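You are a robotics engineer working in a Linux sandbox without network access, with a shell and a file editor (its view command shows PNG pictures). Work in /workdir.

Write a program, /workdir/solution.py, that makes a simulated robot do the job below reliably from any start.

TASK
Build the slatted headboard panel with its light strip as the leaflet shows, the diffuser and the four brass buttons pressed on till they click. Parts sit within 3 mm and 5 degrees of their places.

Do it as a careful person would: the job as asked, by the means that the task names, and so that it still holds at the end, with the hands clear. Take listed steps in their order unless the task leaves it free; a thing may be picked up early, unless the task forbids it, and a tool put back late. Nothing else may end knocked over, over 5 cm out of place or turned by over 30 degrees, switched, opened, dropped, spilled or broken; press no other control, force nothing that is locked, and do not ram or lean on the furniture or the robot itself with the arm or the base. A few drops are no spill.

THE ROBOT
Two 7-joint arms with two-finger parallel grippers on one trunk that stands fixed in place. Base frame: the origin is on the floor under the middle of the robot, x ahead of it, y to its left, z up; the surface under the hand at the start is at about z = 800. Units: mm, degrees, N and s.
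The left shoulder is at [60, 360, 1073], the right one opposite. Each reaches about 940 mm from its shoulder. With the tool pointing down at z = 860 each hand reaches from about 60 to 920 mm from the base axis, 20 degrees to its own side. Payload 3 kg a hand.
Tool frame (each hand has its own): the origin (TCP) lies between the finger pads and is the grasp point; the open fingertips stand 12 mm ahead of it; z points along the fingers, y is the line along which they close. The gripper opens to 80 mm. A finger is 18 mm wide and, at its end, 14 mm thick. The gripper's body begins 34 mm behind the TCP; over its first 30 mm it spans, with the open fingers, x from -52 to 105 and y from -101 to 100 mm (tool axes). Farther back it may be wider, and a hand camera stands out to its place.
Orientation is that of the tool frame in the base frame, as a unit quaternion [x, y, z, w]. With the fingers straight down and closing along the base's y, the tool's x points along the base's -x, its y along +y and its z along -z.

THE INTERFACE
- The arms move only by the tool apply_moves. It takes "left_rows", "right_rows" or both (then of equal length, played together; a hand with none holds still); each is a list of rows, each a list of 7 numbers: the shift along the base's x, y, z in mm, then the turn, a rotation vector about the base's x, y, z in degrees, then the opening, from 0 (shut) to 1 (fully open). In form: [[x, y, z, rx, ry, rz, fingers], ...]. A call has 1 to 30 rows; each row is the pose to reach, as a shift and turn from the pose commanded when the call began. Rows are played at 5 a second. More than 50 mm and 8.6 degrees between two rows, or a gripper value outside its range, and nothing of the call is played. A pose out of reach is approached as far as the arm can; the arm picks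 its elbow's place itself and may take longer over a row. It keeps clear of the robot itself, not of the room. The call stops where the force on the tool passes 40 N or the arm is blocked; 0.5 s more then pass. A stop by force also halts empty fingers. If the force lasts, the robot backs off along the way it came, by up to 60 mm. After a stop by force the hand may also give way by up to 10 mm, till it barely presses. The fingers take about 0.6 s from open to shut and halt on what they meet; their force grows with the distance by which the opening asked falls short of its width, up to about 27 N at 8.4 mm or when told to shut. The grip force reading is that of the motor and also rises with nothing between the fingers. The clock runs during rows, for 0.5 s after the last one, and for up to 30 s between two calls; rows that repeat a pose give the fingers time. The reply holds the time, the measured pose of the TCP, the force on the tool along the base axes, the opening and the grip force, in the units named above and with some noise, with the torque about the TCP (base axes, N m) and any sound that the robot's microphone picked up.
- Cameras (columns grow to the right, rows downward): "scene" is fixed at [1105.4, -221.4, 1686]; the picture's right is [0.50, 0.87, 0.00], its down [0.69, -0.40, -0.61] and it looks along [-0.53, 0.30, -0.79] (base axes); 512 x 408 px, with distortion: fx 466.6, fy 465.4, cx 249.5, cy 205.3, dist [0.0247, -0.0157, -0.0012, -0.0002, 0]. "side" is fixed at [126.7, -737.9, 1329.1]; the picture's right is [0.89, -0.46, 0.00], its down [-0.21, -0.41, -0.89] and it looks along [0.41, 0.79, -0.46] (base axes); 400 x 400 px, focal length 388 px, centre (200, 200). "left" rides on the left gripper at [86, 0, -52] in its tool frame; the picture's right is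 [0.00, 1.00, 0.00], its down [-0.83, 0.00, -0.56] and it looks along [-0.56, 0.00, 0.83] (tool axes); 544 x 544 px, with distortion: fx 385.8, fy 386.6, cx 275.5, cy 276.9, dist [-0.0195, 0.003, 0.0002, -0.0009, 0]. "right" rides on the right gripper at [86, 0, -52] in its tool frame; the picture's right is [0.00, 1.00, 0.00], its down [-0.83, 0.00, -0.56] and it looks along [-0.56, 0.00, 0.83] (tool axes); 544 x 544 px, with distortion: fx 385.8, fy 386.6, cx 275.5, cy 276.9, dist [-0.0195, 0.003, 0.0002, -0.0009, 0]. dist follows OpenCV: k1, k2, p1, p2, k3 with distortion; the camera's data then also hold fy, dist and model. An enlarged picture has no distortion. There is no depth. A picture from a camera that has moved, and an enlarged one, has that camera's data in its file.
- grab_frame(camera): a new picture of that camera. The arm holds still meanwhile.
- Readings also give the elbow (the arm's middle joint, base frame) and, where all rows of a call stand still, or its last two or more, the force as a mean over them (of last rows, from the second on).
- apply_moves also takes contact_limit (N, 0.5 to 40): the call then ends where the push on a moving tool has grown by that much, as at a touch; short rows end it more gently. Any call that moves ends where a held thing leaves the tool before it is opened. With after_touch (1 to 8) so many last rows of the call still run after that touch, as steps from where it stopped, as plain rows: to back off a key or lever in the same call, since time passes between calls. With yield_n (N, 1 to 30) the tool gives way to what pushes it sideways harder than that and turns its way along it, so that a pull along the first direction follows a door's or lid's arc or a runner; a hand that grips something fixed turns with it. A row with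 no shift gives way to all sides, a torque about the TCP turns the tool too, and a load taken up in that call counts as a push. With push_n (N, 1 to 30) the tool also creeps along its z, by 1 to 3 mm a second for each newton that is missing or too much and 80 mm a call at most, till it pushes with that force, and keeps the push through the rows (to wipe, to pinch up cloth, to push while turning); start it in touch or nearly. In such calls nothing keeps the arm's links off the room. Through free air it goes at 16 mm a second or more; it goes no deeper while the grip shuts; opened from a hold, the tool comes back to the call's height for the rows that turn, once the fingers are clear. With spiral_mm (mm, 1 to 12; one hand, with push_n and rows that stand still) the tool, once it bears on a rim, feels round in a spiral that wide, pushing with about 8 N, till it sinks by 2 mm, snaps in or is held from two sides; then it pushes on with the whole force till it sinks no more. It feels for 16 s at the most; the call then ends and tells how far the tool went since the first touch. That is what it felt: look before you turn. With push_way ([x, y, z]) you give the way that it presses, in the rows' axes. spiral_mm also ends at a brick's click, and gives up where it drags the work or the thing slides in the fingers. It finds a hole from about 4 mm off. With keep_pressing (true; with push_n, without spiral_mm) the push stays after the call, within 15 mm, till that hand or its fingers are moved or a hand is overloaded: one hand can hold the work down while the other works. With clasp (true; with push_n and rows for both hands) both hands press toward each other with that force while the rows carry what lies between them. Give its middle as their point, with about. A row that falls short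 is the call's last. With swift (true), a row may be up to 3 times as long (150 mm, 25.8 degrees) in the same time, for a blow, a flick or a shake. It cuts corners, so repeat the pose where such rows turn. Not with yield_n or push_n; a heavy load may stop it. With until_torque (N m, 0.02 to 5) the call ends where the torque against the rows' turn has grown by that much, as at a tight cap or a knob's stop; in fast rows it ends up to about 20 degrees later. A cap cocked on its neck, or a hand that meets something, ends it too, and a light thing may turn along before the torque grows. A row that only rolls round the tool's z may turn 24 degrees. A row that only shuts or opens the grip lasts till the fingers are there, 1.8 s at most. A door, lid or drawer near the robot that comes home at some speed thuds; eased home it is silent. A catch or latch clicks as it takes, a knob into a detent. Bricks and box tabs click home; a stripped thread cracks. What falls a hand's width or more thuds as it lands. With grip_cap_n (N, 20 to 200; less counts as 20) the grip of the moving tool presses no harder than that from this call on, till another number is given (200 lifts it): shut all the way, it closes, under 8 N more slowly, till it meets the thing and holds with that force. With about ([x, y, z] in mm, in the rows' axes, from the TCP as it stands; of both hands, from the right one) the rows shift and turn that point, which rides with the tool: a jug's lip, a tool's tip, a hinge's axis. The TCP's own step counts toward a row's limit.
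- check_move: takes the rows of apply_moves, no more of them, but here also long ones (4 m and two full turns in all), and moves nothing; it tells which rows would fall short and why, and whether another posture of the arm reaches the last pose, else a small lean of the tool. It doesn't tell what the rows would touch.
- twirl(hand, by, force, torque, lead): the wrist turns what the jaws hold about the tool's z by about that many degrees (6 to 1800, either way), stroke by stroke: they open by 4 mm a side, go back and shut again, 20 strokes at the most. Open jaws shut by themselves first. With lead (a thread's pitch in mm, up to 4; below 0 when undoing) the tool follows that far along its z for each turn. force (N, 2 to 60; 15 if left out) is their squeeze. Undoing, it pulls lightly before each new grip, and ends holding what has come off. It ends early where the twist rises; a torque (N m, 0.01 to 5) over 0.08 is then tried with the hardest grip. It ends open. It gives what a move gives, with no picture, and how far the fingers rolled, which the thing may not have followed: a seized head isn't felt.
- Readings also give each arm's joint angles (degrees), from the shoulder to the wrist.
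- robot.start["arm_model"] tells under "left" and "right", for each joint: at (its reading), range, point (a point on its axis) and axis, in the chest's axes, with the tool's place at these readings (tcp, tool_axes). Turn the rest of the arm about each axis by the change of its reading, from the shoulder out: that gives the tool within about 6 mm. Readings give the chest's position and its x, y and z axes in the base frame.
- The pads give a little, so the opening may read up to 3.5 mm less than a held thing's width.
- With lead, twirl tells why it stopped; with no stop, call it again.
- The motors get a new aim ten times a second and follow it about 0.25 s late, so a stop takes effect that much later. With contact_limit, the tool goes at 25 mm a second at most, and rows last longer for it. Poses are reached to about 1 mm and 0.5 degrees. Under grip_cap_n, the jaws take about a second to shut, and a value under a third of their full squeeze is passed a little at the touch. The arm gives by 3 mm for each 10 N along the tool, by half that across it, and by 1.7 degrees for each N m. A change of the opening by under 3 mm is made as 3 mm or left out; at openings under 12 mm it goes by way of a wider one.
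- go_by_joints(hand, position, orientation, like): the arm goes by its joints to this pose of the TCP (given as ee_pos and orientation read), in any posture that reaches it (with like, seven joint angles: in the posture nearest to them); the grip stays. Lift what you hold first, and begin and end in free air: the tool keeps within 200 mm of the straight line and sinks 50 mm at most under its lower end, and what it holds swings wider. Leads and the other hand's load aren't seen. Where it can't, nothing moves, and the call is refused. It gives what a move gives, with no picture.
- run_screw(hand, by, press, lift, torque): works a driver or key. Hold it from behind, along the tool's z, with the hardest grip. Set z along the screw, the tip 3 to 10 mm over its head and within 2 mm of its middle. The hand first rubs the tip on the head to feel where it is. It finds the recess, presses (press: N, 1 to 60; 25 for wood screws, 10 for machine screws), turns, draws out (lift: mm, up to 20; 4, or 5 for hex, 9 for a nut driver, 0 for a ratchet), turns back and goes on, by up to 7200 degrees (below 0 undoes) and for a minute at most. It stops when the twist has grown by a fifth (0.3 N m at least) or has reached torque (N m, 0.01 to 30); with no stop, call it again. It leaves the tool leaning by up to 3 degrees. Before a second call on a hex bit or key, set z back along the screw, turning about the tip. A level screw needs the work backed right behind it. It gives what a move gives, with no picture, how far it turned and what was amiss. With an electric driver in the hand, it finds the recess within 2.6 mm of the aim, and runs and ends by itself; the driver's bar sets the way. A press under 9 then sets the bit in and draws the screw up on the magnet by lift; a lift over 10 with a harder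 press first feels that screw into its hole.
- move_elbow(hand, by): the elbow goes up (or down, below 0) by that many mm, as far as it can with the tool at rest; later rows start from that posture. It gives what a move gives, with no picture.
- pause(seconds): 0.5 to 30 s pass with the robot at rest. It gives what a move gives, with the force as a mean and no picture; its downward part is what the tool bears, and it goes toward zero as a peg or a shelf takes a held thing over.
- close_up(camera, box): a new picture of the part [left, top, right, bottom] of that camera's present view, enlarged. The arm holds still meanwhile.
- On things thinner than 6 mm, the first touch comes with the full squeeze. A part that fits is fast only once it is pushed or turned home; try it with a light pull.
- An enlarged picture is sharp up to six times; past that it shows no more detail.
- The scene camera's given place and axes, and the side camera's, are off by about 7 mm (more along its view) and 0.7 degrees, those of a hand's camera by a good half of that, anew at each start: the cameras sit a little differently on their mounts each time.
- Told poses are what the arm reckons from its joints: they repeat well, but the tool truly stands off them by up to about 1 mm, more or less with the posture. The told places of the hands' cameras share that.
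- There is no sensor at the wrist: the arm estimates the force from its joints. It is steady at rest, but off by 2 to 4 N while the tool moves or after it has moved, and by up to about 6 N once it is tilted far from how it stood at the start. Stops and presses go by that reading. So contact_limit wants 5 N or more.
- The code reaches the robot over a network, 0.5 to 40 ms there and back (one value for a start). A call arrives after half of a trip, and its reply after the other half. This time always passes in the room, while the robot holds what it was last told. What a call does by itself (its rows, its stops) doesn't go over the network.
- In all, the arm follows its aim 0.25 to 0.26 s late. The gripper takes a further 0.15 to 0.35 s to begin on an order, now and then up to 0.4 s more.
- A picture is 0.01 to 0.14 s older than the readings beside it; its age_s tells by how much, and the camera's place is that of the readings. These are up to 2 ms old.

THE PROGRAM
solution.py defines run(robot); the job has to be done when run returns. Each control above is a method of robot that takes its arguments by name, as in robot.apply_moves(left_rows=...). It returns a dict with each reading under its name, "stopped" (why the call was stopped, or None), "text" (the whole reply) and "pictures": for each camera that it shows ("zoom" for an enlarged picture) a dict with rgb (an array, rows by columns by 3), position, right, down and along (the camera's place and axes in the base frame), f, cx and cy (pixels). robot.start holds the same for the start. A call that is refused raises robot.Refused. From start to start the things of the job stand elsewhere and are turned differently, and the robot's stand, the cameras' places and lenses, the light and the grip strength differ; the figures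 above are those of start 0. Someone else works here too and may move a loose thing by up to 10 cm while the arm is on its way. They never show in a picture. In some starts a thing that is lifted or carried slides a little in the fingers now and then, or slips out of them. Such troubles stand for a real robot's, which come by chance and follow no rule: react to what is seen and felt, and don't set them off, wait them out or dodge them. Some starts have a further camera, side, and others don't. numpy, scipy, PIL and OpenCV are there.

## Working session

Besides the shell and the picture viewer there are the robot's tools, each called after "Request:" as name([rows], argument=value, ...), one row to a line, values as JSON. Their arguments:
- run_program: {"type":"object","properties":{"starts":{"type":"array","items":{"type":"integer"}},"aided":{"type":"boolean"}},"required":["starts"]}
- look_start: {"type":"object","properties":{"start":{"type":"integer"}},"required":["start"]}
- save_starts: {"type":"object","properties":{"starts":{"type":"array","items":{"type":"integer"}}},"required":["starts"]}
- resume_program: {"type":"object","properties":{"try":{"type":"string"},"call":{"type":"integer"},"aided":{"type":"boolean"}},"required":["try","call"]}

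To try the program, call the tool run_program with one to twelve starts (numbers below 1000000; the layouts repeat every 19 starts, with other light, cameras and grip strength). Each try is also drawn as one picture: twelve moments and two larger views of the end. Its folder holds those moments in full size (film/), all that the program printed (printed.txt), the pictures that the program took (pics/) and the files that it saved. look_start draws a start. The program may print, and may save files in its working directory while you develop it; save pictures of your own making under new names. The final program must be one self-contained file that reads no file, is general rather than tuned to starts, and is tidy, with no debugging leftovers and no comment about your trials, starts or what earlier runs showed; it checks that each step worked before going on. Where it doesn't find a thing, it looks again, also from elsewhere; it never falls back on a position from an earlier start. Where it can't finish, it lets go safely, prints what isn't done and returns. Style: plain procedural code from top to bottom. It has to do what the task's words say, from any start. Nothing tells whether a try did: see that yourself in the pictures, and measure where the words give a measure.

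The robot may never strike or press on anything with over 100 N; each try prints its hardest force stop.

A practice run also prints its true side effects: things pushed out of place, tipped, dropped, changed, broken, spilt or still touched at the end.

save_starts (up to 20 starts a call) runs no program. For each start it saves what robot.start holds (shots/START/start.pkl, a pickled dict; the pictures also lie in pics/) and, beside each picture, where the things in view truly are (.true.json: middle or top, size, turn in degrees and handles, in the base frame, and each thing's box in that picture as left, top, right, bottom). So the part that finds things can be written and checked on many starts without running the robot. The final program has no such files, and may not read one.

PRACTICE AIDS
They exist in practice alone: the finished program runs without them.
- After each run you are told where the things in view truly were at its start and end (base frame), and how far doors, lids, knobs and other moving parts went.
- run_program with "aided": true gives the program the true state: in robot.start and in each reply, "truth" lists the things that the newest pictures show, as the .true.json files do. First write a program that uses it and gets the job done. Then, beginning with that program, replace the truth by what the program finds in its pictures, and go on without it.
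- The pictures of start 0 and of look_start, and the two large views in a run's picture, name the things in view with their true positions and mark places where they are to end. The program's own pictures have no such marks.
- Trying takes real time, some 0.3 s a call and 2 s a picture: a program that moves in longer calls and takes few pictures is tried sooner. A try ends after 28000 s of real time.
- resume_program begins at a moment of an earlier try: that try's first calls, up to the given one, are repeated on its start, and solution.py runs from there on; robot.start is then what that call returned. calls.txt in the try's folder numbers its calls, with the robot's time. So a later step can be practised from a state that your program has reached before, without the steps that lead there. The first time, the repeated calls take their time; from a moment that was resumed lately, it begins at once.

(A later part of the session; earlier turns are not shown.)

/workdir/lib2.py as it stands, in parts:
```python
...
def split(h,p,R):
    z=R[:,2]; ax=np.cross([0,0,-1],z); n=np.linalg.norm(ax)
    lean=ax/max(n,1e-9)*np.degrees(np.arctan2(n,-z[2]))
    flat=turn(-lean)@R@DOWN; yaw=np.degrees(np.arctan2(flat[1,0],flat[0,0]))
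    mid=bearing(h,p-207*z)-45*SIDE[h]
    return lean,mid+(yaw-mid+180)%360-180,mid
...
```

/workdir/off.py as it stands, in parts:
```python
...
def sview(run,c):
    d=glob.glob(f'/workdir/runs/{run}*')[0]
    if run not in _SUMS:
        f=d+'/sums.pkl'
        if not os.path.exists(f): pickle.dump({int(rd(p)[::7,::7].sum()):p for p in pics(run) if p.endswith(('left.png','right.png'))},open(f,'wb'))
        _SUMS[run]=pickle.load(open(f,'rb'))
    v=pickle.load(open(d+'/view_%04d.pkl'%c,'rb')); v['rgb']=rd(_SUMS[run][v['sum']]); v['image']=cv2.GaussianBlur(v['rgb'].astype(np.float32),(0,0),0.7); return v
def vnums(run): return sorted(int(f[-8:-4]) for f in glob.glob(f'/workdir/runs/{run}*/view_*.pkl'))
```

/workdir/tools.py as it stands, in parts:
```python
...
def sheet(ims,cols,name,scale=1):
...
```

Request:
run_program(starts=[120,121,122,123,124,125,126,127,128,129,130,132])

```text
start 120: the program ran to its end; ended at 1482 s after 669 calls; force stops 0; side effects: none; picture: runs/021_start120/film.png
truly, at the start (base frame, mm): notched batten middle [527.0, -18.0, 822.0], turned 178.0 degrees; oak capping rail middle [552.0, -130.0, 831.0], turned 0.0 degrees; notched batten middle [552.0, -73.0, 822.0], turned 0.0 degrees; oak capping rail middle [552.0, -192.0, 831.0], turned 0.0 degrees; walnut slat middle [422.0, 455.0, 825.0], turned 0.0 degrees; oak slat middle [473.0, 455.0, 825.0], turned 0.0 degrees; oak slat middle [524.0, 455.0, 825.0], turned 0.0 degrees; oak slat middle [575.0, 455.0, 825.0], turned 0.0 degrees; walnut slat middle [765.0, 485.0, 820.0], turned 46.0 degrees; oak slat middle [677.0, 455.0, 825.0], turned 0.0 degrees; aluminium light channel middle [520.0, 639.0, 819.0], turned -68.0 degrees; light strip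 middle [422.0, 268.0, 817.0], turned 0.0 degrees; opal diffuser middle [422.0, 92.0, 816.0], turned 0.0 degrees; brass cover button middle [502.0, -245.0, 819.0], turned -14.0 degrees; brass cover button middle [602.0, -286.0, 807.0], turned 149.0 degrees; brass cover button middle [616.0, -249.0, 819.0], turned -17.0 degrees
truly, at the end (base frame, mm): notched batten middle [584.0, 84.0, 834.0], turned -92.0 degrees; oak capping rail middle [502.0, -222.0, 831.0], turned -2.0 degrees; notched batten middle [486.0, 88.0, 834.0], turned -95.0 degrees; oak capping rail middle [500.0, -284.0, 831.0], turned -2.0 degrees; walnut slat middle [388.0, 366.0, 825.0], turned -2.0 degrees; oak slat middle [554.0, 479.0, 825.0], turned 0.0 degrees; oak slat middle [414.0, 59.0, 825.0], turned 180.0 degrees; oak slat middle [514.0, -92.0, 822.0], turned 97.0 degrees; walnut slat middle [762.0, 435.0, 814.0], turned 79.0 degrees; oak slat middle [642.0, 359.0, 825.0], turned -2.0 degrees; aluminium light channel middle [540.0, 86.0, 840.0], turned -93.0 degrees; light strip middle [541.0, 86.0, 850.0], turned 87.0 degrees; opal diffuser middle [540.0, 86.0, 854.0], turned 87.0 degrees; brass cover button middle [447.0, -336.0, 819.0], turned -15.0 degrees; brass cover button middle [590.0, -374.0, 807.0], turned -122.0 degrees; brass cover button middle [561.0, -343.0, 819.0], turned -18.0 degrees
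Not done: batten, batten, diffuser, oak slat, oak slat, oak slat, oak slat, walnut slat, walnut slat, rail, rail, button, button, button, button

start 121: the program ran to its end; ended at 1407 s after 744 calls; force stops 0; side effects: none; picture: runs/021_start121/film.png
truly, at the start (base frame, mm): notched batten middle [552.0, -220.0, 822.0], turned 0.0 degrees; oak capping rail middle [552.0, -330.0, 831.0], turned 0.0 degrees; notched batten middle [513.0, -262.0, 822.0], turned -1.0 degrees; oak capping rail middle [552.0, -392.0, 831.0], turned 0.0 degrees; walnut slat middle [422.0, 255.0, 825.0], turned 0.0 degrees; oak slat middle [473.0, 255.0, 825.0], turned 0.0 degrees; oak slat middle [524.0, 255.0, 825.0], turned 0.0 degrees; oak slat middle [575.0, 255.0, 825.0], turned 0.0 degrees; walnut slat middle [626.0, 255.0, 825.0], turned 0.0 degrees; oak slat middle [737.0, 306.0, 810.0], turned -177.0 degrees; aluminium light channel middle [450.0, 402.0, 821.0], turned -120.0 degrees; light strip middle [422.0, 68.0, 817.0], turned 0.0 degrees; opal diffuser middle [422.0, -108.0, 816.0], turned 0.0 degrees; brass cover button middle [475.0, -465.0, 819.0], turned -71.0 degrees; brass cover button middle [738.0, -302.0, 807.0], turned -125.0 degrees; brass cover button middle [466.0, -505.0, 807.0], turned 135.0 degrees
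truly, at the end (base frame, mm): notched batten middle [625.0, -21.0, 834.0], turned 90.0 degrees; oak capping rail middle [668.0, -21.0, 843.0], turned 90.0 degrees; notched batten middle [535.0, -21.0, 834.0], turned 90.0 degrees; oak capping rail middle [492.0, -22.0, 843.0], turned -90.0 degrees; walnut slat middle [580.0, 51.0, 842.0], turned 90.0 degrees; oak slat middle [580.0, 15.0, 842.0], turned 90.0 degrees; oak slat middle [581.0, -57.0, 842.0], turned 90.0 degrees; oak slat middle [581.0, -129.0, 842.0], turned 90.0 degrees; walnut slat middle [581.0, -93.0, 842.0], turned 90.0 degrees; oak slat middle [579.0, 87.0, 842.0], turned -90.0 degrees; aluminium light channel middle [580.0, -21.0, 838.0], turned -90.0 degrees; light strip middle [581.0, -22.0, 847.0], turned -90.0 degrees; opal diffuser middle [580.0, -21.0, 852.0], turned 90.0 degrees; brass cover button middle [487.0, 89.0, 870.0], turned -101.0 degrees; brass cover button middle [488.0, -131.0, 870.0], turned -63.0 degrees

start 122: the program ran to its end; ended at 1366 s after 711 calls; force stops 0; side effects: none; picture: runs/021_start122/film.png
truly, at the start (base frame, mm): notched batten middle [602.0, -170.0, 822.0], turned 0.0 degrees; oak capping rail middle [602.0, -280.0, 831.0], turned 0.0 degrees; notched batten middle [602.0, -223.0, 822.0], turned 0.0 degrees; oak capping rail middle [602.0, -342.0, 831.0], turned 0.0 degrees; walnut slat middle [472.0, 305.0, 825.0], turned 0.0 degrees; oak slat middle [511.0, 511.0, 810.0], turned -83.0 degrees; oak slat middle [574.0, 305.0, 825.0], turned 0.0 degrees; oak slat middle [625.0, 305.0, 825.0], turned 0.0 degrees; walnut slat middle [676.0, 305.0, 825.0], turned 0.0 degrees; oak slat middle [808.0, 336.0,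 814.0], turned 14.0 degrees; aluminium light channel middle [658.0, 486.0, 820.0], turned 162.0 degrees; light strip middle [472.0, 118.0, 817.0], turned 0.0 degrees; opal diffuser middle [472.0, -58.0, 816.0], turned 0.0 degrees; brass cover button middle [481.0, -441.0, 807.0], turned -135.0 degrees; brass cover button middle [528.0, -428.0, 809.0], turned -1.0 degrees; brass cover button middle [658.0, -440.0, 807.0], turned 124.0 degrees
truly, at the end (base frame, mm): notched batten middle [675.0, 30.0, 834.0], turned 90.0 degrees; oak capping rail middle [718.0, 30.0, 843.0], turned 90.0 degrees; notched batten middle [585.0, 30.0, 834.0], turned 90.0 degrees; oak capping rail middle [542.0, 31.0, 843.0], turned -90.0 degrees; walnut slat middle [631.0, 102.0, 842.0], turned 90.0 degrees; oak slat middle [631.0, 139.0, 842.0], turned 90.0 degrees; oak slat middle [630.0, -6.0, 842.0], turned -90.0 degrees; oak slat middle [630.0, -78.0, 842.0], turned 90.0 degrees; walnut slat middle [630.0, -42.0, 842.0], turned 90.0 degrees; oak slat middle [631.0, 66.0, 842.0], turned 90.0 degrees; aluminium light channel middle [631.0, 30.0, 838.0], turned -91.0 degrees; light strip middle [631.0, 30.0, 847.0], turned 89.0 degrees; opal diffuser middle [631.0, 30.0, 852.0], turned 90.0 degrees; brass cover button middle [537.0, 140.0, 870.0], turned -140.0 degrees; brass cover button middle [537.0, -80.0, 870.0], turned -55.0 degrees; brass cover button middle [723.0, -80.0, 870.0], turned 109.0 degrees

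start 123: the program ran to its end; ended at 1677 s after 837 calls; force stops 0; side effects: none; picture: runs/021_start123/film.png
truly, at the start (base frame, mm): notched batten middle [602.0, -120.0, 822.0], turned 0.0 degrees; oak capping rail middle [602.0, -230.0, 831.0], turned 0.0 degrees; notched batten middle [602.0, -173.0, 822.0], turned 0.0 degrees; oak capping rail middle [602.0, -292.0, 831.0], turned 0.0 degrees; walnut slat middle [513.0, 541.0, 824.0], turned 170.0 degrees; oak slat middle [523.0, 355.0, 825.0], turned 0.0 degrees; oak slat middle [574.0, 355.0, 825.0], turned 0.0 degrees; oak slat middle [625.0, 355.0, 825.0], turned 0.0 degrees; walnut slat middle [676.0, 355.0, 825.0], turned 0.0 degrees; oak slat middle [727.0, 355.0, 825.0], turned 0.0 degrees; aluminium light channel middle [715.0, 500.0, 821.0], turned 79.0 degrees; light strip middle [472.0, 168.0, 817.0], turned 0.0 degrees; opal diffuser middle [472.0, -8.0, 816.0], turned 0.0 degrees; brass cover button middle [765.0, -382.0, 807.0], turned 19.0 degrees; brass cover button middle [598.0, -367.0, 819.0], turned -4.0 degrees; brass cover button middle [536.0, -397.0, 807.0], turned 156.0 degrees
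truly, at the end (base frame, mm): notched batten middle [676.0, 80.0, 834.0], turned 90.0 degrees; oak capping rail middle [718.0, 80.0, 843.0], turned 90.0 degrees; notched batten middle [586.0, 81.0, 834.0], turned -90.0 degrees; oak capping rail middle [542.0, 81.0, 843.0], turned -90.0 degrees; walnut slat middle [631.0, 152.0, 842.0], turned 90.0 degrees; oak slat middle [631.0, 189.0, 842.0], turned 90.0 degrees; oak slat middle [631.0, 116.0, 842.0], turned -90.0 degrees; oak slat middle [631.0, 45.0, 842.0], turned 90.0 degrees; walnut slat middle [631.0, 9.0, 842.0], turned -90.0 degrees; oak slat middle [631.0, -28.0, 842.0], turned 90.0 degrees; aluminium light channel middle [631.0, 80.0, 838.0], turned -90.0 degrees; light strip middle [632.0, 80.0, 847.0], turned 90.0 degrees; opal diffuser middle [631.0, 80.0, 852.0], turned -89.0 degrees; brass cover button middle [723.0, -30.0, 870.0], turned 170.0 degrees; brass cover button middle [537.0, -30.0, 870.0], turned 117.0 degrees; brass cover button middle [537.0, 190.0, 870.0], turned -39.0 degrees

start 124: the program ran to its end; ended at 914 s after 484 calls; force stops 0; side effects: none; picture: runs/021_start124/film.png
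truly, at the start (base frame, mm): notched batten middle [552.0, -170.0, 822.0], turned 0.0 degrees; oak capping rail middle [552.0, -280.0, 831.0], turned 0.0 degrees; notched batten middle [552.0, -223.0, 822.0], turned 0.0 degrees; oak capping rail middle [552.0, -342.0, 831.0], turned 0.0 degrees; walnut slat middle [422.0, 305.0, 825.0], turned 0.0 degrees; oak slat middle [611.0, 470.0, 825.0], turned 89.0 degrees; oak slat middle [524.0, 305.0, 825.0], turned 0.0 degrees; oak slat middle [575.0, 305.0, 825.0], turned 0.0 degrees; walnut slat middle [626.0, 305.0, 825.0], turned 0.0 degrees; oak slat middle [677.0, 305.0, 825.0], turned 0.0 degrees; aluminium light channel middle [590.0, 421.0, 821.0], turned -87.0 degrees; light strip middle [422.0, 118.0, 817.0], turned 0.0 degrees; opal diffuser middle [422.0, -58.0, 816.0], turned 0.0 degrees; brass cover button middle [688.0, -397.0, 819.0], turned -17.0 degrees; brass cover button middle [710.0, -439.0, 807.0], turned -88.0 degrees; brass cover button middle [475.0, -452.0, 807.0], turned -100.0 degrees
truly, at the end (base frame, mm): notched batten middle [626.0, 31.0, 834.0], turned -90.0 degrees; oak capping rail middle [552.0, -280.0, 831.0], turned 0.0 degrees; notched batten middle [536.0, 32.0, 834.0], turned 90.0 degrees; oak capping rail middle [552.0, -342.0, 831.0], turned 0.0 degrees; walnut slat middle [422.0, 305.0, 825.0], turned 0.0 degrees; oak slat middle [581.0, 139.0, 842.0], turned 90.0 degrees; oak slat middle [581.0, -5.0, 842.0], turned -90.0 degrees; oak slat middle [581.0, -76.0, 842.0], turned -90.0 degrees; walnut slat middle [591.0, -43.0, 855.0], turned 104.0 degrees; oak slat middle [581.0, 67.0, 842.0], turned 90.0 degrees; aluminium light channel middle [581.0, 31.0, 838.0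], turned -90.0 degrees; light strip middle [582.0, 31.0, 847.0], turned 90.0 degrees; opal diffuser middle [581.0, 31.0, 852.0], turned -90.0 degrees; brass cover button middle [688.0, -397.0, 819.0], turned -17.0 degrees; brass cover button middle [710.0, -439.0, 807.0], turned -88.0 degrees; brass cover button middle [475.0, -452.0, 807.0], turned -100.0 degrees
Not done: walnut slat, walnut slat, rail, rail, button, button, button, button

start 125: the program ran to its end; ended at 1466 s after 703 calls; force stops 1, the hardest at 40 N; side effects: none; picture: runs/021_start125/film.png
truly, at the start (base frame, mm): notched batten middle [502.0, -70.0, 822.0], turned 0.0 degrees; oak capping rail middle [502.0, -180.0, 831.0], turned 0.0 degrees; notched batten middle [502.0, -123.0, 822.0], turned 0.0 degrees; oak capping rail middle [502.0, -242.0, 831.0], turned 0.0 degrees; walnut slat middle [372.0, 405.0, 825.0], turned 0.0 degrees; oak slat middle [423.0, 405.0, 825.0], turned 0.0 degrees; oak slat middle [474.0, 405.0, 825.0], turned 0.0 degrees; oak slat middle [525.0, 405.0, 825.0], turned 0.0 degrees; walnut slat middle [708.0, 452.0, 810.0], turned 23.0 degrees; oak slat middle [627.0, 405.0, 825.0], turned 0.0 degrees; aluminium light channel middle [502.0, 600.0, 809.0], turned -90.0 degrees; light strip middle [372.0, 218.0, 817.0], turned 0.0 degrees; opal diffuser middle [372.0, 42.0, 816.0], turned 0.0 degrees; brass cover button middle [474.0, -335.0, 807.0], turned 170.0 degrees; brass cover button middle [648.0, -297.0, 819.0], turned -53.0 degrees; brass cover button middle [688.0, -201.0, 807.0], turned 100.0 degrees
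truly, at the end (base frame, mm): notched batten middle [576.0, 129.0, 834.0], turned -90.0 degrees; oak capping rail middle [619.0, 129.0, 843.0], turned 90.0 degrees; notched batten middle [486.0, 128.0, 834.0], turned -90.0 degrees; oak capping rail middle [443.0, 129.0, 843.0], turned -90.0 degrees; walnut slat middle [531.0, 56.0, 842.0], turned 90.0 degrees; oak slat middle [531.0, 237.0, 842.0], turned 90.0 degrees; oak slat middle [531.0, 93.0, 842.0], turned -90.0 degrees; oak slat middle [531.0, 20.0, 842.0], turned -90.0 degrees; walnut slat middle [531.0, 201.0, 842.0], turned -90.0 degrees; oak slat middle [531.0, 164.0, 842.0], turned 90.0 degrees; aluminium light channel middle [531.0, 128.0, 838.0], turned -90.0 degrees; light strip middle [532.0, 128.0, 847.0], turned -90.0 degrees; opal diffuser middle [531.0, 128.0, 852.0], turned 90.0 degrees; brass cover button middle [474.0, -335.0, 807.0], turned 170.0 degrees; brass cover button middle [648.0, -297.0, 819.0], turned -53.0 degrees; brass cover button middle [462.0, -10.0, 831.0], turned 20.0 degrees
Not done: button, button, button, button

start 126: the program ran to its end; ended at 1178 s after 588 calls; force stops 0; side effects: none; picture: runs/021_start126/film.png
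truly, at the start (base frame, mm): notched batten middle [452.0, -120.0, 822.0], turned 0.0 degrees; oak capping rail middle [452.0, -230.0, 831.0], turned 0.0 degrees; notched batten middle [452.0, -173.0, 822.0], turned 0.0 degrees; oak capping rail middle [452.0, -292.0, 831.0], turned 0.0 degrees; walnut slat middle [322.0, 355.0, 825.0], turned 0.0 degrees; oak slat middle [344.0, 487.0, 825.0], turned 85.0 degrees; oak slat middle [424.0, 355.0, 825.0], turned 0.0 degrees; oak slat middle [475.0, 355.0, 825.0], turned 0.0 degrees; walnut slat middle [526.0, 355.0, 825.0], turned 0.0 degrees; oak slat middle [577.0, 355.0, 825.0], turned 0.0 degrees; aluminium light channel middle [523.0, 533.0, 820.0], turned 127.0 degrees; light strip middle [322.0, 168.0, 817.0], turned 0.0 degrees; opal diffuser middle [322.0, -8.0, 816.0], turned 0.0 degrees; brass cover button middle [537.0, -382.0, 807.0], turned -42.0 degrees; brass cover button middle [388.0, -394.0, 807.0], turned 67.0 degrees; brass cover button middle [600.0, -350.0, 819.0], turned 46.0 degrees
truly, at the end (base frame, mm): notched batten middle [525.0, 79.0, 834.0], turned 90.0 degrees; oak capping rail middle [567.0, 80.0, 843.0], turned 90.0 degrees; notched batten middle [435.0, 79.0, 834.0], turned -90.0 degrees; oak capping rail middle [392.0, 79.0, 843.0], turned -90.0 degrees; walnut slat middle [480.0, 151.0, 842.0], turned 90.0 degrees; oak slat middle [480.0, 187.0, 842.0], turned 90.0 degrees; oak slat middle [480.0, 43.0, 842.0], turned -90.0 degrees; oak slat middle [480.0, -29.0, 842.0], turned 90.0 degrees; walnut slat middle [480.0, 7.0, 842.0], turned 90.0 degrees; oak slat middle [480.0, 115.0, 842.0], turned 90.0 degrees; aluminium light channel middle [480.0, 79.0, 838.0], turned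 90.0 degrees; light strip middle [481.0, 79.0, 847.0], turned 90.0 degrees; opal diffuser middle [480.0, 79.0, 852.0], turned 90.0 degrees; brass cover button middle [573.0, -31.0, 870.0], turned 124.0 degrees; brass cover button middle [573.0, 189.0, 870.0], turned -97.0 degrees; brass cover button middle [387.0, 189.0, 870.0], turned -178.0 degrees

start 127: the program ran to its end; ended at 1417 s after 410 calls; force stops 0; side effects: none; picture: runs/021_start127/film.png
truly, at the start (base frame, mm): notched batten middle [502.0, -120.0, 822.0], turned 0.0 degrees; oak capping rail middle [502.0, -230.0, 831.0], turned 0.0 degrees; notched batten middle [502.0, -173.0, 822.0], turned 0.0 degrees; oak capping rail middle [502.0, -292.0, 831.0], turned 0.0 degrees; walnut slat middle [372.0, 355.0, 825.0], turned 0.0 degrees; oak slat middle [423.0, 355.0, 825.0], turned 0.0 degrees; oak slat middle [474.0, 355.0, 825.0], turned 0.0 degrees; oak slat middle [525.0, 355.0, 825.0], turned 0.0 degrees; walnut slat middle [576.0, 355.0, 825.0], turned 0.0 degrees; oak slat middle [705.0, 402.0, 814.0], turned 154.0 degrees; aluminium light channel middle [565.0, 540.0, 818.0], turned 111.0 degrees; light strip middle [372.0, 168.0, 817.0], turned 0.0 degrees; opal diffuser middle [372.0, -8.0, 816.0], turned 0.0 degrees; brass cover button middle [400.0, -345.0, 819.0], turned -90.0 degrees; brass cover button middle [399.0, -402.0, 807.0], turned -116.0 degrees; brass cover button middle [540.0, -402.0, 807.0], turned 134.0 degrees
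truly, at the end (base frame, mm): notched batten middle [575.0, 80.0, 834.0], turned 90.0 degrees; oak capping rail middle [500.0, -220.0, 831.0], turned 0.0 degrees; notched batten middle [512.0, -127.0, 826.0], turned 14.0 degrees; oak capping rail middle [502.0, -292.0, 831.0], turned 0.0 degrees; walnut slat middle [372.0, 355.0, 825.0], turned 0.0 degrees; oak slat middle [423.0, 355.0, 825.0], turned 0.0 degrees; oak slat middle [474.0, 355.0, 825.0], turned 0.0 degrees; oak slat middle [525.0, 355.0, 825.0], turned 0.0 degrees; walnut slat middle [576.0, 355.0, 825.0], turned 0.0 degrees; oak slat middle [705.0, 402.0, 814.0], turned 154.0 degrees; aluminium light channel middle [565.0, 540.0, 818.0], turned 111.0 degrees; light strip middle [372.0, 168.0, 817.0], turned 0.0 degrees; opal diffuser middle [372.0, -8.0, 816.0], turned 0.0 degrees; brass cover button middle [400.0, -345.0, 819.0], turned -90.0 degrees; brass cover button middle [399.0, -402.0, 807.0], turned -116.0 degrees; brass cover button middle [540.0, -402.0, 807.0], turned 134.0 degrees
Not done: batten, channel, strip, diffuser, oak slat, oak slat, oak slat, oak slat, walnut slat, walnut slat, rail, rail, button, button, button, button

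start 128: the program ran to its end; ended at 1394 s after 679 calls; force stops 0; side effects: none; picture: runs/021_start128/film.png
truly, at the start (base frame, mm): notched batten middle [452.0, -220.0, 822.0], turned 0.0 degrees; oak capping rail middle [452.0, -330.0, 831.0], turned 0.0 degrees; notched batten middle [452.0, -273.0, 822.0], turned 0.0 degrees; oak capping rail middle [452.0, -392.0, 831.0], turned 0.0 degrees; walnut slat middle [322.0, 255.0, 825.0], turned 0.0 degrees; oak slat middle [373.0, 255.0, 825.0], turned 0.0 degrees; oak slat middle [424.0, 255.0, 825.0], turned 0.0 degrees; oak slat middle [475.0, 255.0, 825.0], turned 0.0 degrees; walnut slat middle [526.0, 255.0, 825.0], turned 0.0 degrees; oak slat middle [654.0, 308.0, 820.0], turned -62.0 degrees; aluminium light channel middle [384.0, 440.0, 820.0], turned 150.0 degrees; light strip middle [322.0, 68.0, 817.0], turned 0.0 degrees; opal diffuser middle [322.0, -108.0, 816.0], turned 0.0 degrees; brass cover button middle [467.0, -456.0, 819.0], turned -49.0 degrees; brass cover button middle [531.0, -442.0, 819.0], turned 166.0 degrees; brass cover button middle [363.0, -503.0, 807.0], turned -20.0 degrees
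truly, at the end (base frame, mm): notched batten middle [526.0, -20.0, 834.0], turned -90.0 degrees; oak capping rail middle [568.0, -21.0, 843.0], turned 90.0 degrees; notched batten middle [436.0, -20.0, 834.0], turned 90.0 degrees; oak capping rail middle [393.0, -21.0, 843.0], turned -90.0 degrees; walnut slat middle [481.0, 52.0, 842.0], turned -90.0 degrees; oak slat middle [480.0, 15.0, 842.0], turned -90.0 degrees; oak slat middle [481.0, -56.0, 842.0], turned 90.0 degrees; oak slat middle [481.0, -129.0, 842.0], turned -90.0 degrees; walnut slat middle [481.0, -92.0, 842.0], turned -90.0 degrees; oak slat middle [481.0, 88.0, 842.0], turned -90.0 degrees; aluminium light channel middle [481.0, -21.0, 838.0], turned 90.0 degrees; light strip middle [481.0, -21.0, 847.0], turned 90.0 degrees; opal diffuser middle [481.0, -21.0, 852.0], turned 90.0 degrees; brass cover button middle [387.0, -130.0, 870.0], turned -20.0 degrees; brass cover button middle [387.0, 90.0, 870.0], turned -73.0 degrees; brass cover button middle [504.0, -110.0, 859.0], turned -43.0 degrees
Not done: button

start 129: the program ran to its end; ended at 1768 s after 769 calls; force stops 0; side effects: none; picture: runs/021_start129/film.png
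truly, at the start (base frame, mm): notched batten middle [552.0, -170.0, 822.0], turned 0.0 degrees; oak capping rail middle [552.0, -280.0, 831.0], turned 0.0 degrees; notched batten middle [552.0, -223.0, 822.0], turned 0.0 degrees; oak capping rail middle [552.0, -342.0, 831.0], turned 0.0 degrees; walnut slat middle [444.0, 467.0, 825.0], turned -41.0 degrees; oak slat middle [473.0, 305.0, 825.0], turned 0.0 degrees; oak slat middle [524.0, 305.0, 825.0], turned 0.0 degrees; oak slat middle [575.0, 305.0, 825.0], turned 0.0 degrees; walnut slat middle [626.0, 305.0, 825.0], turned 0.0 degrees; oak slat middle [678.0, 351.0, 825.0], turned 1.0 degrees; aluminium light channel middle [602.0, 478.0, 821.0], turned 95.0 degrees; light strip middle [422.0, 118.0, 817.0], turned 0.0 degrees; opal diffuser middle [422.0, -58.0, 816.0], turned 0.0 degrees; brass cover button middle [445.0, -458.0, 807.0], turned -125.0 degrees; brass cover button middle [702.0, -385.0, 819.0], turned -125.0 degrees; brass cover button middle [615.0, -441.0, 807.0], turned -128.0 degrees
truly, at the end (base frame, mm): notched batten middle [626.0, 32.0, 834.0], turned -90.0 degrees; oak capping rail middle [552.0, -280.0, 831.0], turned 0.0 degrees; notched batten middle [536.0, 32.0, 834.0], turned 90.0 degrees; oak capping rail middle [552.0, -342.0, 831.0], turned 0.0 degrees; walnut slat middle [581.0, 102.0, 847.0], turned 90.0 degrees; oak slat middle [581.0, 67.0, 842.0], turned 90.0 degrees; oak slat middle [580.0, -5.0, 842.0], turned 90.0 degrees; oak slat middle [581.0, -77.0, 842.0], turned -90.0 degrees; walnut slat middle [581.0, -40.0, 842.0], turned -90.0 degrees; oak slat middle [581.0, 140.0, 842.0], turned -90.0 degrees; aluminium light channel middle [581.0, 31.0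, 838.0], turned 90.0 degrees; light strip middle [581.0, 32.0, 847.0], turned 90.0 degrees; opal diffuser middle [581.0, 31.0, 852.0], turned 90.0 degrees; brass cover button middle [445.0, -458.0, 807.0], turned -125.0 degrees; brass cover button middle [702.0, -385.0, 819.0], turned -125.0 degrees; brass cover button middle [615.0, -441.0, 807.0], turned -128.0 degrees
Not done: walnut slat, rail, rail, button, button, button, button

start 130: the program ran to its end; ended at 1335 s after 670 calls; force stops 0; side effects: none; picture: runs/021_start130/film.png
truly, at the start (base frame, mm): notched batten middle [402.0, -120.0, 822.0], turned 0.0 degrees; oak capping rail middle [402.0, -230.0, 831.0], turned 0.0 degrees; notched batten middle [402.0, -173.0, 822.0], turned 0.0 degrees; oak capping rail middle [374.0, -297.0, 831.0], turned -8.0 degrees; walnut slat middle [272.0, 355.0, 825.0], turned 0.0 degrees; oak slat middle [323.0, 355.0, 825.0], turned 0.0 degrees; oak slat middle [374.0, 355.0, 825.0], turned 0.0 degrees; oak slat middle [425.0, 355.0, 825.0], turned 0.0 degrees; walnut slat middle [476.0, 355.0, 825.0], turned 0.0 degrees; oak slat middle [604.0, 388.0, 820.0], turned -101.0 degrees; aluminium light channel middle [492.0, 504.0, 821.0], turned -117.0 degrees; light strip middle [272.0, 168.0, 817.0], turned 0.0 degrees; opal diffuser middle [272.0, -8.0, 816.0], turned 0.0 degrees; brass cover button middle [560.0, -398.0, 807.0], turned -164.0 degrees; brass cover button middle [338.0, -382.0, 807.0], turned 41.0 degrees; brass cover button middle [590.0, -172.0, 807.0], turned 124.0 degrees
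truly, at the end (base frame, mm): notched batten middle [475.0, 79.0, 834.0], turned 90.0 degrees; oak capping rail middle [517.0, 79.0, 843.0], turned 90.0 degrees; notched batten middle [385.0, 79.0, 834.0], turned -90.0 degrees; oak capping rail middle [342.0, 78.0, 843.0], turned -90.0 degrees; walnut slat middle [430.0, 151.0, 842.0], turned 90.0 degrees; oak slat middle [430.0, 114.0, 842.0], turned 90.0 degrees; oak slat middle [430.0, 43.0, 842.0], turned 90.0 degrees; oak slat middle [430.0, -29.0, 842.0], turned -90.0 degrees; walnut slat middle [430.0, 7.0, 842.0], turned -90.0 degrees; oak slat middle [430.0, 187.0, 842.0], turned 90.0 degrees; aluminium light channel middle [430.0, 78.0, 838.0], turned -90.0 degrees; light strip middle [431.0, 78.0, 847.0], turned 90.0 degrees; opal diffuser middle [430.0, 78.0, 852.0], turned 90.0 degrees; brass cover button middle [522.0, -31.0, 870.0], turned -134.0 degrees; brass cover button middle [523.0, 189.0, 870.0], turned -94.0 degrees; brass cover button middle [336.0, -31.0, 870.0], turned -146.0 degrees

start 132: the program ran to its end; ended at 1716 s after 853 calls; force stops 1, the hardest at 40 N; side effects: none; picture: runs/021_start132/film.png
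truly, at the start (base frame, mm): notched batten middle [452.0, -170.0, 822.0], turned 0.0 degrees; oak capping rail middle [444.0, -269.0, 831.0], turned 179.0 degrees; notched batten middle [424.0, -213.0, 822.0], turned -3.0 degrees; oak capping rail middle [452.0, -342.0, 831.0], turned 0.0 degrees; walnut slat middle [322.0, 305.0, 825.0], turned 0.0 degrees; oak slat middle [373.0, 305.0, 825.0], turned 0.0 degrees; oak slat middle [424.0, 305.0, 825.0], turned 0.0 degrees; oak slat middle [475.0, 305.0, 825.0], turned 0.0 degrees; walnut slat middle [526.0, 305.0, 825.0], turned 0.0 degrees; oak slat middle [671.0, 323.0, 820.0], turned -101.0 degrees; aluminium light channel middle [402.0, 508.0, 810.0], turned 91.0 degrees; light strip middle [322.0, 118.0, 817.0], turned 0.0 degrees; opal diffuser middle [322.0, -58.0, 816.0], turned 0.0 degrees; brass cover button middle [380.0, -460.0, 807.0], turned -30.0 degrees; brass cover button middle [399.0, -414.0, 819.0], turned -116.0 degrees; brass cover button middle [339.0, -437.0, 807.0], turned -137.0 degrees
truly, at the end (base frame, mm): notched batten middle [526.0, 30.0, 834.0], turned -90.0 degrees; oak capping rail middle [568.0, 30.0, 843.0], turned 90.0 degrees; notched batten middle [436.0, 31.0, 834.0], turned 90.0 degrees; oak capping rail middle [393.0, 31.0, 843.0], turned -90.0 degrees; walnut slat middle [482.0, 103.0, 842.0], turned 90.0 degrees; oak slat middle [481.0, 67.0, 842.0], turned 90.0 degrees; oak slat middle [481.0, -5.0, 842.0], turned 90.0 degrees; oak slat middle [481.0, -78.0, 842.0], turned -90.0 degrees; walnut slat middle [481.0, -42.0, 842.0], turned -90.0 degrees; oak slat middle [482.0, 139.0, 842.0], turned 90.0 degrees; aluminium light channel middle [481.0, 30.0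, 838.0], turned 90.0 degrees; light strip middle [482.0, 30.0, 847.0], turned -90.0 degrees; opal diffuser middle [481.0, 30.0, 852.0], turned 90.0 degrees; brass cover button middle [573.0, -80.0, 870.0], turned 121.0 degrees; brass cover button middle [387.0, -80.0, 870.0], turned -133.0 degrees; brass cover button middle [541.0, 49.0, 859.0], turned 39.0 degrees
Not done: button
```

```bash
cd /workdir; cat > steps.py <<'E'
import sys,re,glob
run,a=sys.argv[1],int(sys.argv[2]); n=int(sys.argv[3]) if len(sys.argv)>3 else 60; skip=int(sys.argv[4]) if len(sys.argv)>4 else 0
L=open(glob.glob(f'/workdir/runs/{run}*/log.txt')[0]).read().split('\n'); i=[k for k,l in enumerate(L) if f'==== step {a} ' in l][0]
out=[re.sub(r'\s+',' ',l)[:170] for l in L[i:] if not re.search(r'hover miss|  miss |UNWIND|last look|  assembly|  gap ',l)]
print('\n'.join(out[skip:skip+n])); print(len(out))
E
for s in 120 121 122 123 124 125 126 127 128 129 130 132; do echo $s $(grep -c DROP runs/021_start$s/log.txt) $(grep -c LOST runs/021_start$s/log.txt) $(grep "====" runs/021_start$s/log.txt | tr -d '[]' | awk '{printf "%d ", $1-p; p=$1}'); done; python steps.py 021_start120 4 70
```

```text
120 2 3 47 29 25 23 23 24 498
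121 3 5 46 23 23 26 191 27 63 24 45 39 61 23 26 25 24 24 25 29
122 5 7 47 25 44 25 23 60 25 23 46 39 27 44 24 25 92 24 25 93
123 5 5 46 49 24 132 79 74 25 26 23 25 23 23 85 95 26 27 24 31
124 4 4 46 44 24 24 23 76 24 62 27 24 110
125 7 7 47 44 25 38 135 25 25 46 24 23 23 65 47 45 91
126 6 7 46 31 31 49 47 24 28 23 23 23 44 24 23 47 41 27 26 31
127 1 1 46 27 337
128 6 6 47 44 47 28 43 27 24 25 48 29 25 24 43 25 19 24 27 130
129 3 3 46 44 23 26 25 25 23 23 46 24 25 439
130 3 4 46 26 24 139 48 28 45 24 23 26 23 26 38 26 21 55 25 27
132 5 7 46 101 25 96 23 51 23 28 24 57 30 24 25 27 30 76 63 104
[147] ==== step 4 diffuser cpu 130
[151] inspect diffuser [-157.7 -88.4 -6.8] yaw 90.0 tilt 1.0 clarity 0.93
[153] pick diffuser left cost 3.08 play 16 hold [-18. -0. 9.5] pitch 0.0 fix [ 0.05 0.35 -0.12] 0.18 support 0.99 81
[160] hold change [ 0.59 -0.4 0.46] [ 0.05 0.51 -0.17] merit 0.89 1.2
[164] lowered [ 0.41 -0. 1.2 ] [-2.8, 0.0, 6.7] False
[170] SOUND ['heard: snap']
[170] press 16 0.53 [-1.1, 1.0, 0.0]
[171] ==== step 5 oak slat cpu 133
[175] inspect oak slat [ -5.6 275.1 2.1] yaw 89.9 tilt 1.4 clarity 0.85
[177] pick oak slat left cost 1.46 play 16 hold [-8. -0. 13.5] pitch 0.0 fix [-0.2 -0.04 0.08] 0.3 support 0.96 75
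[184] DROP oak slat [ -0. -108. 87.] 12 14
[186] LOST oak slat [ 0.04 -108.43 111.38] 0.0
[192] scan 12 but(20,-462,-12|0.71) oak(1,-72,22|0.93)
[198] inspect oak slat [ 1.3 -72.8 23. ] yaw 179.8 tilt 0.1 clarity 0.88
[200] pick oak slat left cost 1.28 play 16 hold [-8. -0. 13.5] pitch 0.0 fix [-0.07 0.24 0.35] 0.25 support 0.96 75
[207] hold change [-0.32 -0.3 0.12] [ 0.25 -0.03 0.13] merit 0.74 20
[211] lowered [ 0.25 -0.06 4.61] [-2.1, -0.4, 1.4] True
[212] FELT [ 1.8 -0.53 4.37] [1.0, 1.0, 7.6] [' first touch: [1.7, 0.0, -0.1]']
[213] NOT IN 4.47
[215] SHORT left [ 9. -109. 69.] 4.49 1.06 [] [7.4, 24.9, 22.3, 115.4, -14.1, 42.4, -141.8] 124.81
[218] hold change [0.27 0.09 0.06] [ 0.12 -0.53 -0.19] merit 0.73 20
[225] SHORT left [ 8. -110. 31.] 5.86 0.37 [] [8.1, 28.1, 21.1, 115.6, -16.4, 38.7, -140.1] 109.58
[226] lowered [ 0.27 -0.25 4.48] [0.3, -1.5, 0.5] False
[227] FELT [-1.81 3.22 4.46] [-0.4, -2.3, 0.3] [' first touch: [-2.2, 3.7, 0.0]']
[228] NOT IN 4.56
[231] hold change [0.17 0.13 0.53] [-0.06 -0.42 -0.08] merit 0.74 20
[237] lowered [ 0.02 -0.09 4.96] [-1.3, -0.4, 0.6] True
[238] FELT [0.27 0.51 4.53] [-5.9, -4.2, 7.0] [' first touch: [0.4, 0.9, -0.2]']
[239] NOT IN 4.53
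[241] SHORT left [ 7. -108. 69.] 6.04 0.68 [] [4.9, 24.7, 24.0, 116.4, -15.9, 41.1, -139.4] 119.87
[242] aside oak slat [ -30. -230. 1.5] 0.0
[244] hold change [ 0.14 -0.42 -0.21] [-0.13 -0.26 -0.14] merit 0.79 1.2
[245] lowered [ 0.06 -0.23 -0.38] [0.1, 0.1, 3.9] False
[251] scan 12 oak(-29,-230,1|0.88)
[255] inspect oak slat [ -29.4 -229.7 0.9] yaw 0.2 tilt 0.2 clarity 0.82
[257] pick oak slat left cost 1.61 play 16 hold [-8. -0. 13.5] pitch 0.0 fix [ 0.11 -0.19 0.07] 0.1 support 0.26 75
[261] inspect oak slat [ 30.9 -207.6 -0.1] yaw -179.8 tilt 0.2 clarity 0.85
[266] inspect oak slat [ 30.8 -207.3 0.7] yaw 0.1 tilt 0.3 clarity 0.81
[268] pick oak slat left cost 1.24 play 16 hold [-8. 0. 13.5] pitch 0.0 fix [-0.07 0.19 0.23] 0.31 support 0.9 75
[275] hold change [-0. 0.55 0.43] [ 0.04 0.13 -0.09] merit 0.8 1.2
[280] lowered [ 0.5 -0.29 4.6 ] [-0.8, -2.5, 1.3] True
[281] FELT [ 2.12 -0.43 4.42] [-3.6, 2.0, 9.2] [' first touch: [1.6, 0.1, -0.1]']
[282] NOT IN 4.63
[286] hold change [-0.23 -0.07 0.01] [ 0.11 0.09 -0.22] merit 0.81 1.2
[291] lowered [ 0.46 -0.53 4.73] [-1.5, 0.4, 2.2] True
[292] FELT [-1.89 1.13 4.55] [-0.5, 0.7, 0.8] [' first touch: [-2.4, 1.7, 0.0]']
[293] NOT IN 4.75
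[296] hold change [ 0.27 -0.06 0.04] [ 0.07 0.22 -0.09] merit 0.8 1.2
[300] lowered [ 0.19 -0.58 5. ] [-1.1, 1.7, 1.8] True
[301] FELT [-2.91 0.01 4.6 ] [-2.4, -11.5, 9.2] [' first touch: [-3.4, 0.8, 0.0]']
[302] NOT IN 4.7
[304] SHORT left [ -8. -107. 69.] 5.2 0.51 [] [21.0, 20.9, 8.0, 120.2, -4.0, 38.6, 31.0] 116.38
[305] aside oak slat [ -30. -230. 1.5] 0.0
[307] SHORT left [ -38. -230. 50.] 6.51 0.7 [] [30.6, 28.9, 9.8, 109.4, -8.0, 42.3, 44.8] 124.83
[310] hold change [-0.95 0.18 3.18] [-0.08 5.03 0.41] merit 0.66 20
[311] lowered [-1. 0.33 30.86] [-0.7, 0.1, 1.2] True
[318] scan 12 rai(-27,-309,7|0.32) oak(-30,-229,32|0.81) oak(-70,196,7|0.77) oak(80,194,6|0.69)
[322] inspect oak slat [ -31.1 -260.3 -1.7] yaw 8.2 tilt 90.7 clarity 0.83
[326] inspect oak slat [ -31.3 -260.1 -1.8] yaw 8.2 tilt 90.0 clarity 0.80
[328] pick oak slat left cost 6.0 play 4 hold [-66. 0. 9.6] pitch 90.0 fix [-1.38 -0.2 -0.97] 0.71 support 0.84 132
[331] TAKE FAILED [ -0. 0.54 -25.21]
[336] inspect oak slat [ -31.3 -260.3 -1.8] yaw 8.2 tilt 90.6 clarity 0.81
[338] pick oak slat left cost 0.0 play 16 hold [-66. 0. 9.6] pitch 90.0 fix [1.14 0.3 0. ] 0.65 support 0.86 132
[341] TAKE FAILED [-0.59 0.67 -5.83]
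[346] inspect oak slat [-72.7 193.1 6.5] yaw 89.4 tilt 4.0 clarity 0.74
[348] pick oak slat left cost 1.4 play 16 hold [-8. -0. 13.5] pitch 0.0 fix [-1.28 -1.34 0.02] 1.06 support 0.72 68
[355] hold change [ 1.64 0.37 -4.35] [ 0.13 -3. 0.31] merit 0.84 5
[359] lowered [ 0.74 -0.39 15.47] [-0.5, -0.6, 0.8] True
[360] FELT [ 2.31 1.34 15.15] [-1.6, 0.0, 8.3] ['e first touch: [1.8, 1.8, 0.0]']
[361] NOT IN 15.17
175
```

```bash
cd /workdir && cat > sv.py <<'E'
from off import *
import sys
run=sys.argv[1]; N=vnums(run); ims=[]
for c in map(int,sys.argv[2:]):
    n=min(N,key=lambda k:abs(k-c)); im=sview(run,n)['rgb'].copy(); cv2.putText(im,str(n),(5,20),0,.7,(255,255,0),2); ims.append(im)
sheet(ims,3 if len(ims)>4 or len(ims)==3 else 2,'v/a.png')
E
python sv.py 021_start120 196 207 218 249 296 310; grep -A3 -E "^(211|226|300|30[1-9]) " runs/021_start120/stops.txt | head; sed -n '/^29[6-9] /p;/^30[0-9] /p' runs/021_start120/joints.txt
```

```text
211 {'contact_limit': 12} stopped in row 9 (left hand): the force on the tool changed by as much as was asked; the commanded pose now lies on the row's line, as far along as the tool got
227 {'push_n': 8, 'spiral_mm': 3, 'push_way': [0, 0, -1]} stopped in row 2 (left hand): it sank and bears again, or is held from two sides; the commanded pose is now the measured one
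237 {'contact_limit': 12} stopped in row 9 (left hand): the force on the tool changed by as much as was asked; the commanded pose now lies on the row's line, as far along as the tool got
280 {'contact_limit': 12} stopped in row 10 (left hand): the force on the tool changed by as much as was asked; the commanded pose now lies on the row's line, as far along as the tool got
--
300 {'contact_limit': 12} stopped in row 9 (left hand): the force on the tool changed by as much as was asked; the commanded pose now lies on the row's line, as far along as the tool got
311 {'contact_limit': 8} stopped in row 7 (left hand): the force on the tool changed by as much as was asked; the commanded pose now lies on the row's line, as far along as the tool got
331 {'contact_limit': 10} stopped in row 7 (left hand): the force on the tool changed by as much as was asked; the commanded pose now lies on the row's line, as far along as the tool got
341 {'contact_limit': 10} stopped in row 11 (left hand): the force on the tool changed by as much as was asked; the commanded pose now lies on the row's line, as far along as the tool got
297 left 21 21 8 120 -4 40 32 -8 -107 69
298 left 22 23 8 120 -5 38 33 -8 -107 51
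299 left 22 23 8 120 -5 37 33 -8 -107 50
300 left 22 24 7 120 -5 35 33 -8 -108 37
301 left 22 24 8 121 -5 35 32 -11 -107 36
302 left 22 24 8 120 -5 35 32 -9 -107 36
303 left 21 21 8 120 -4 39 31 -8 -104 64
304 left 21 21 8 120 -4 39 31 -8 -104 64
305 left 21 21 8 120 -4 38 31 -9 -104 61
306 left 31 29 10 109 -8 42 45 -36 -224 51
307 left 31 29 10 109 -8 42 45 -36 -224 51
308 left 30 29 10 110 -8 42 44 -35 -218 51
309 left 31 29 10 109 -8 42 46 -37 -230 50
```

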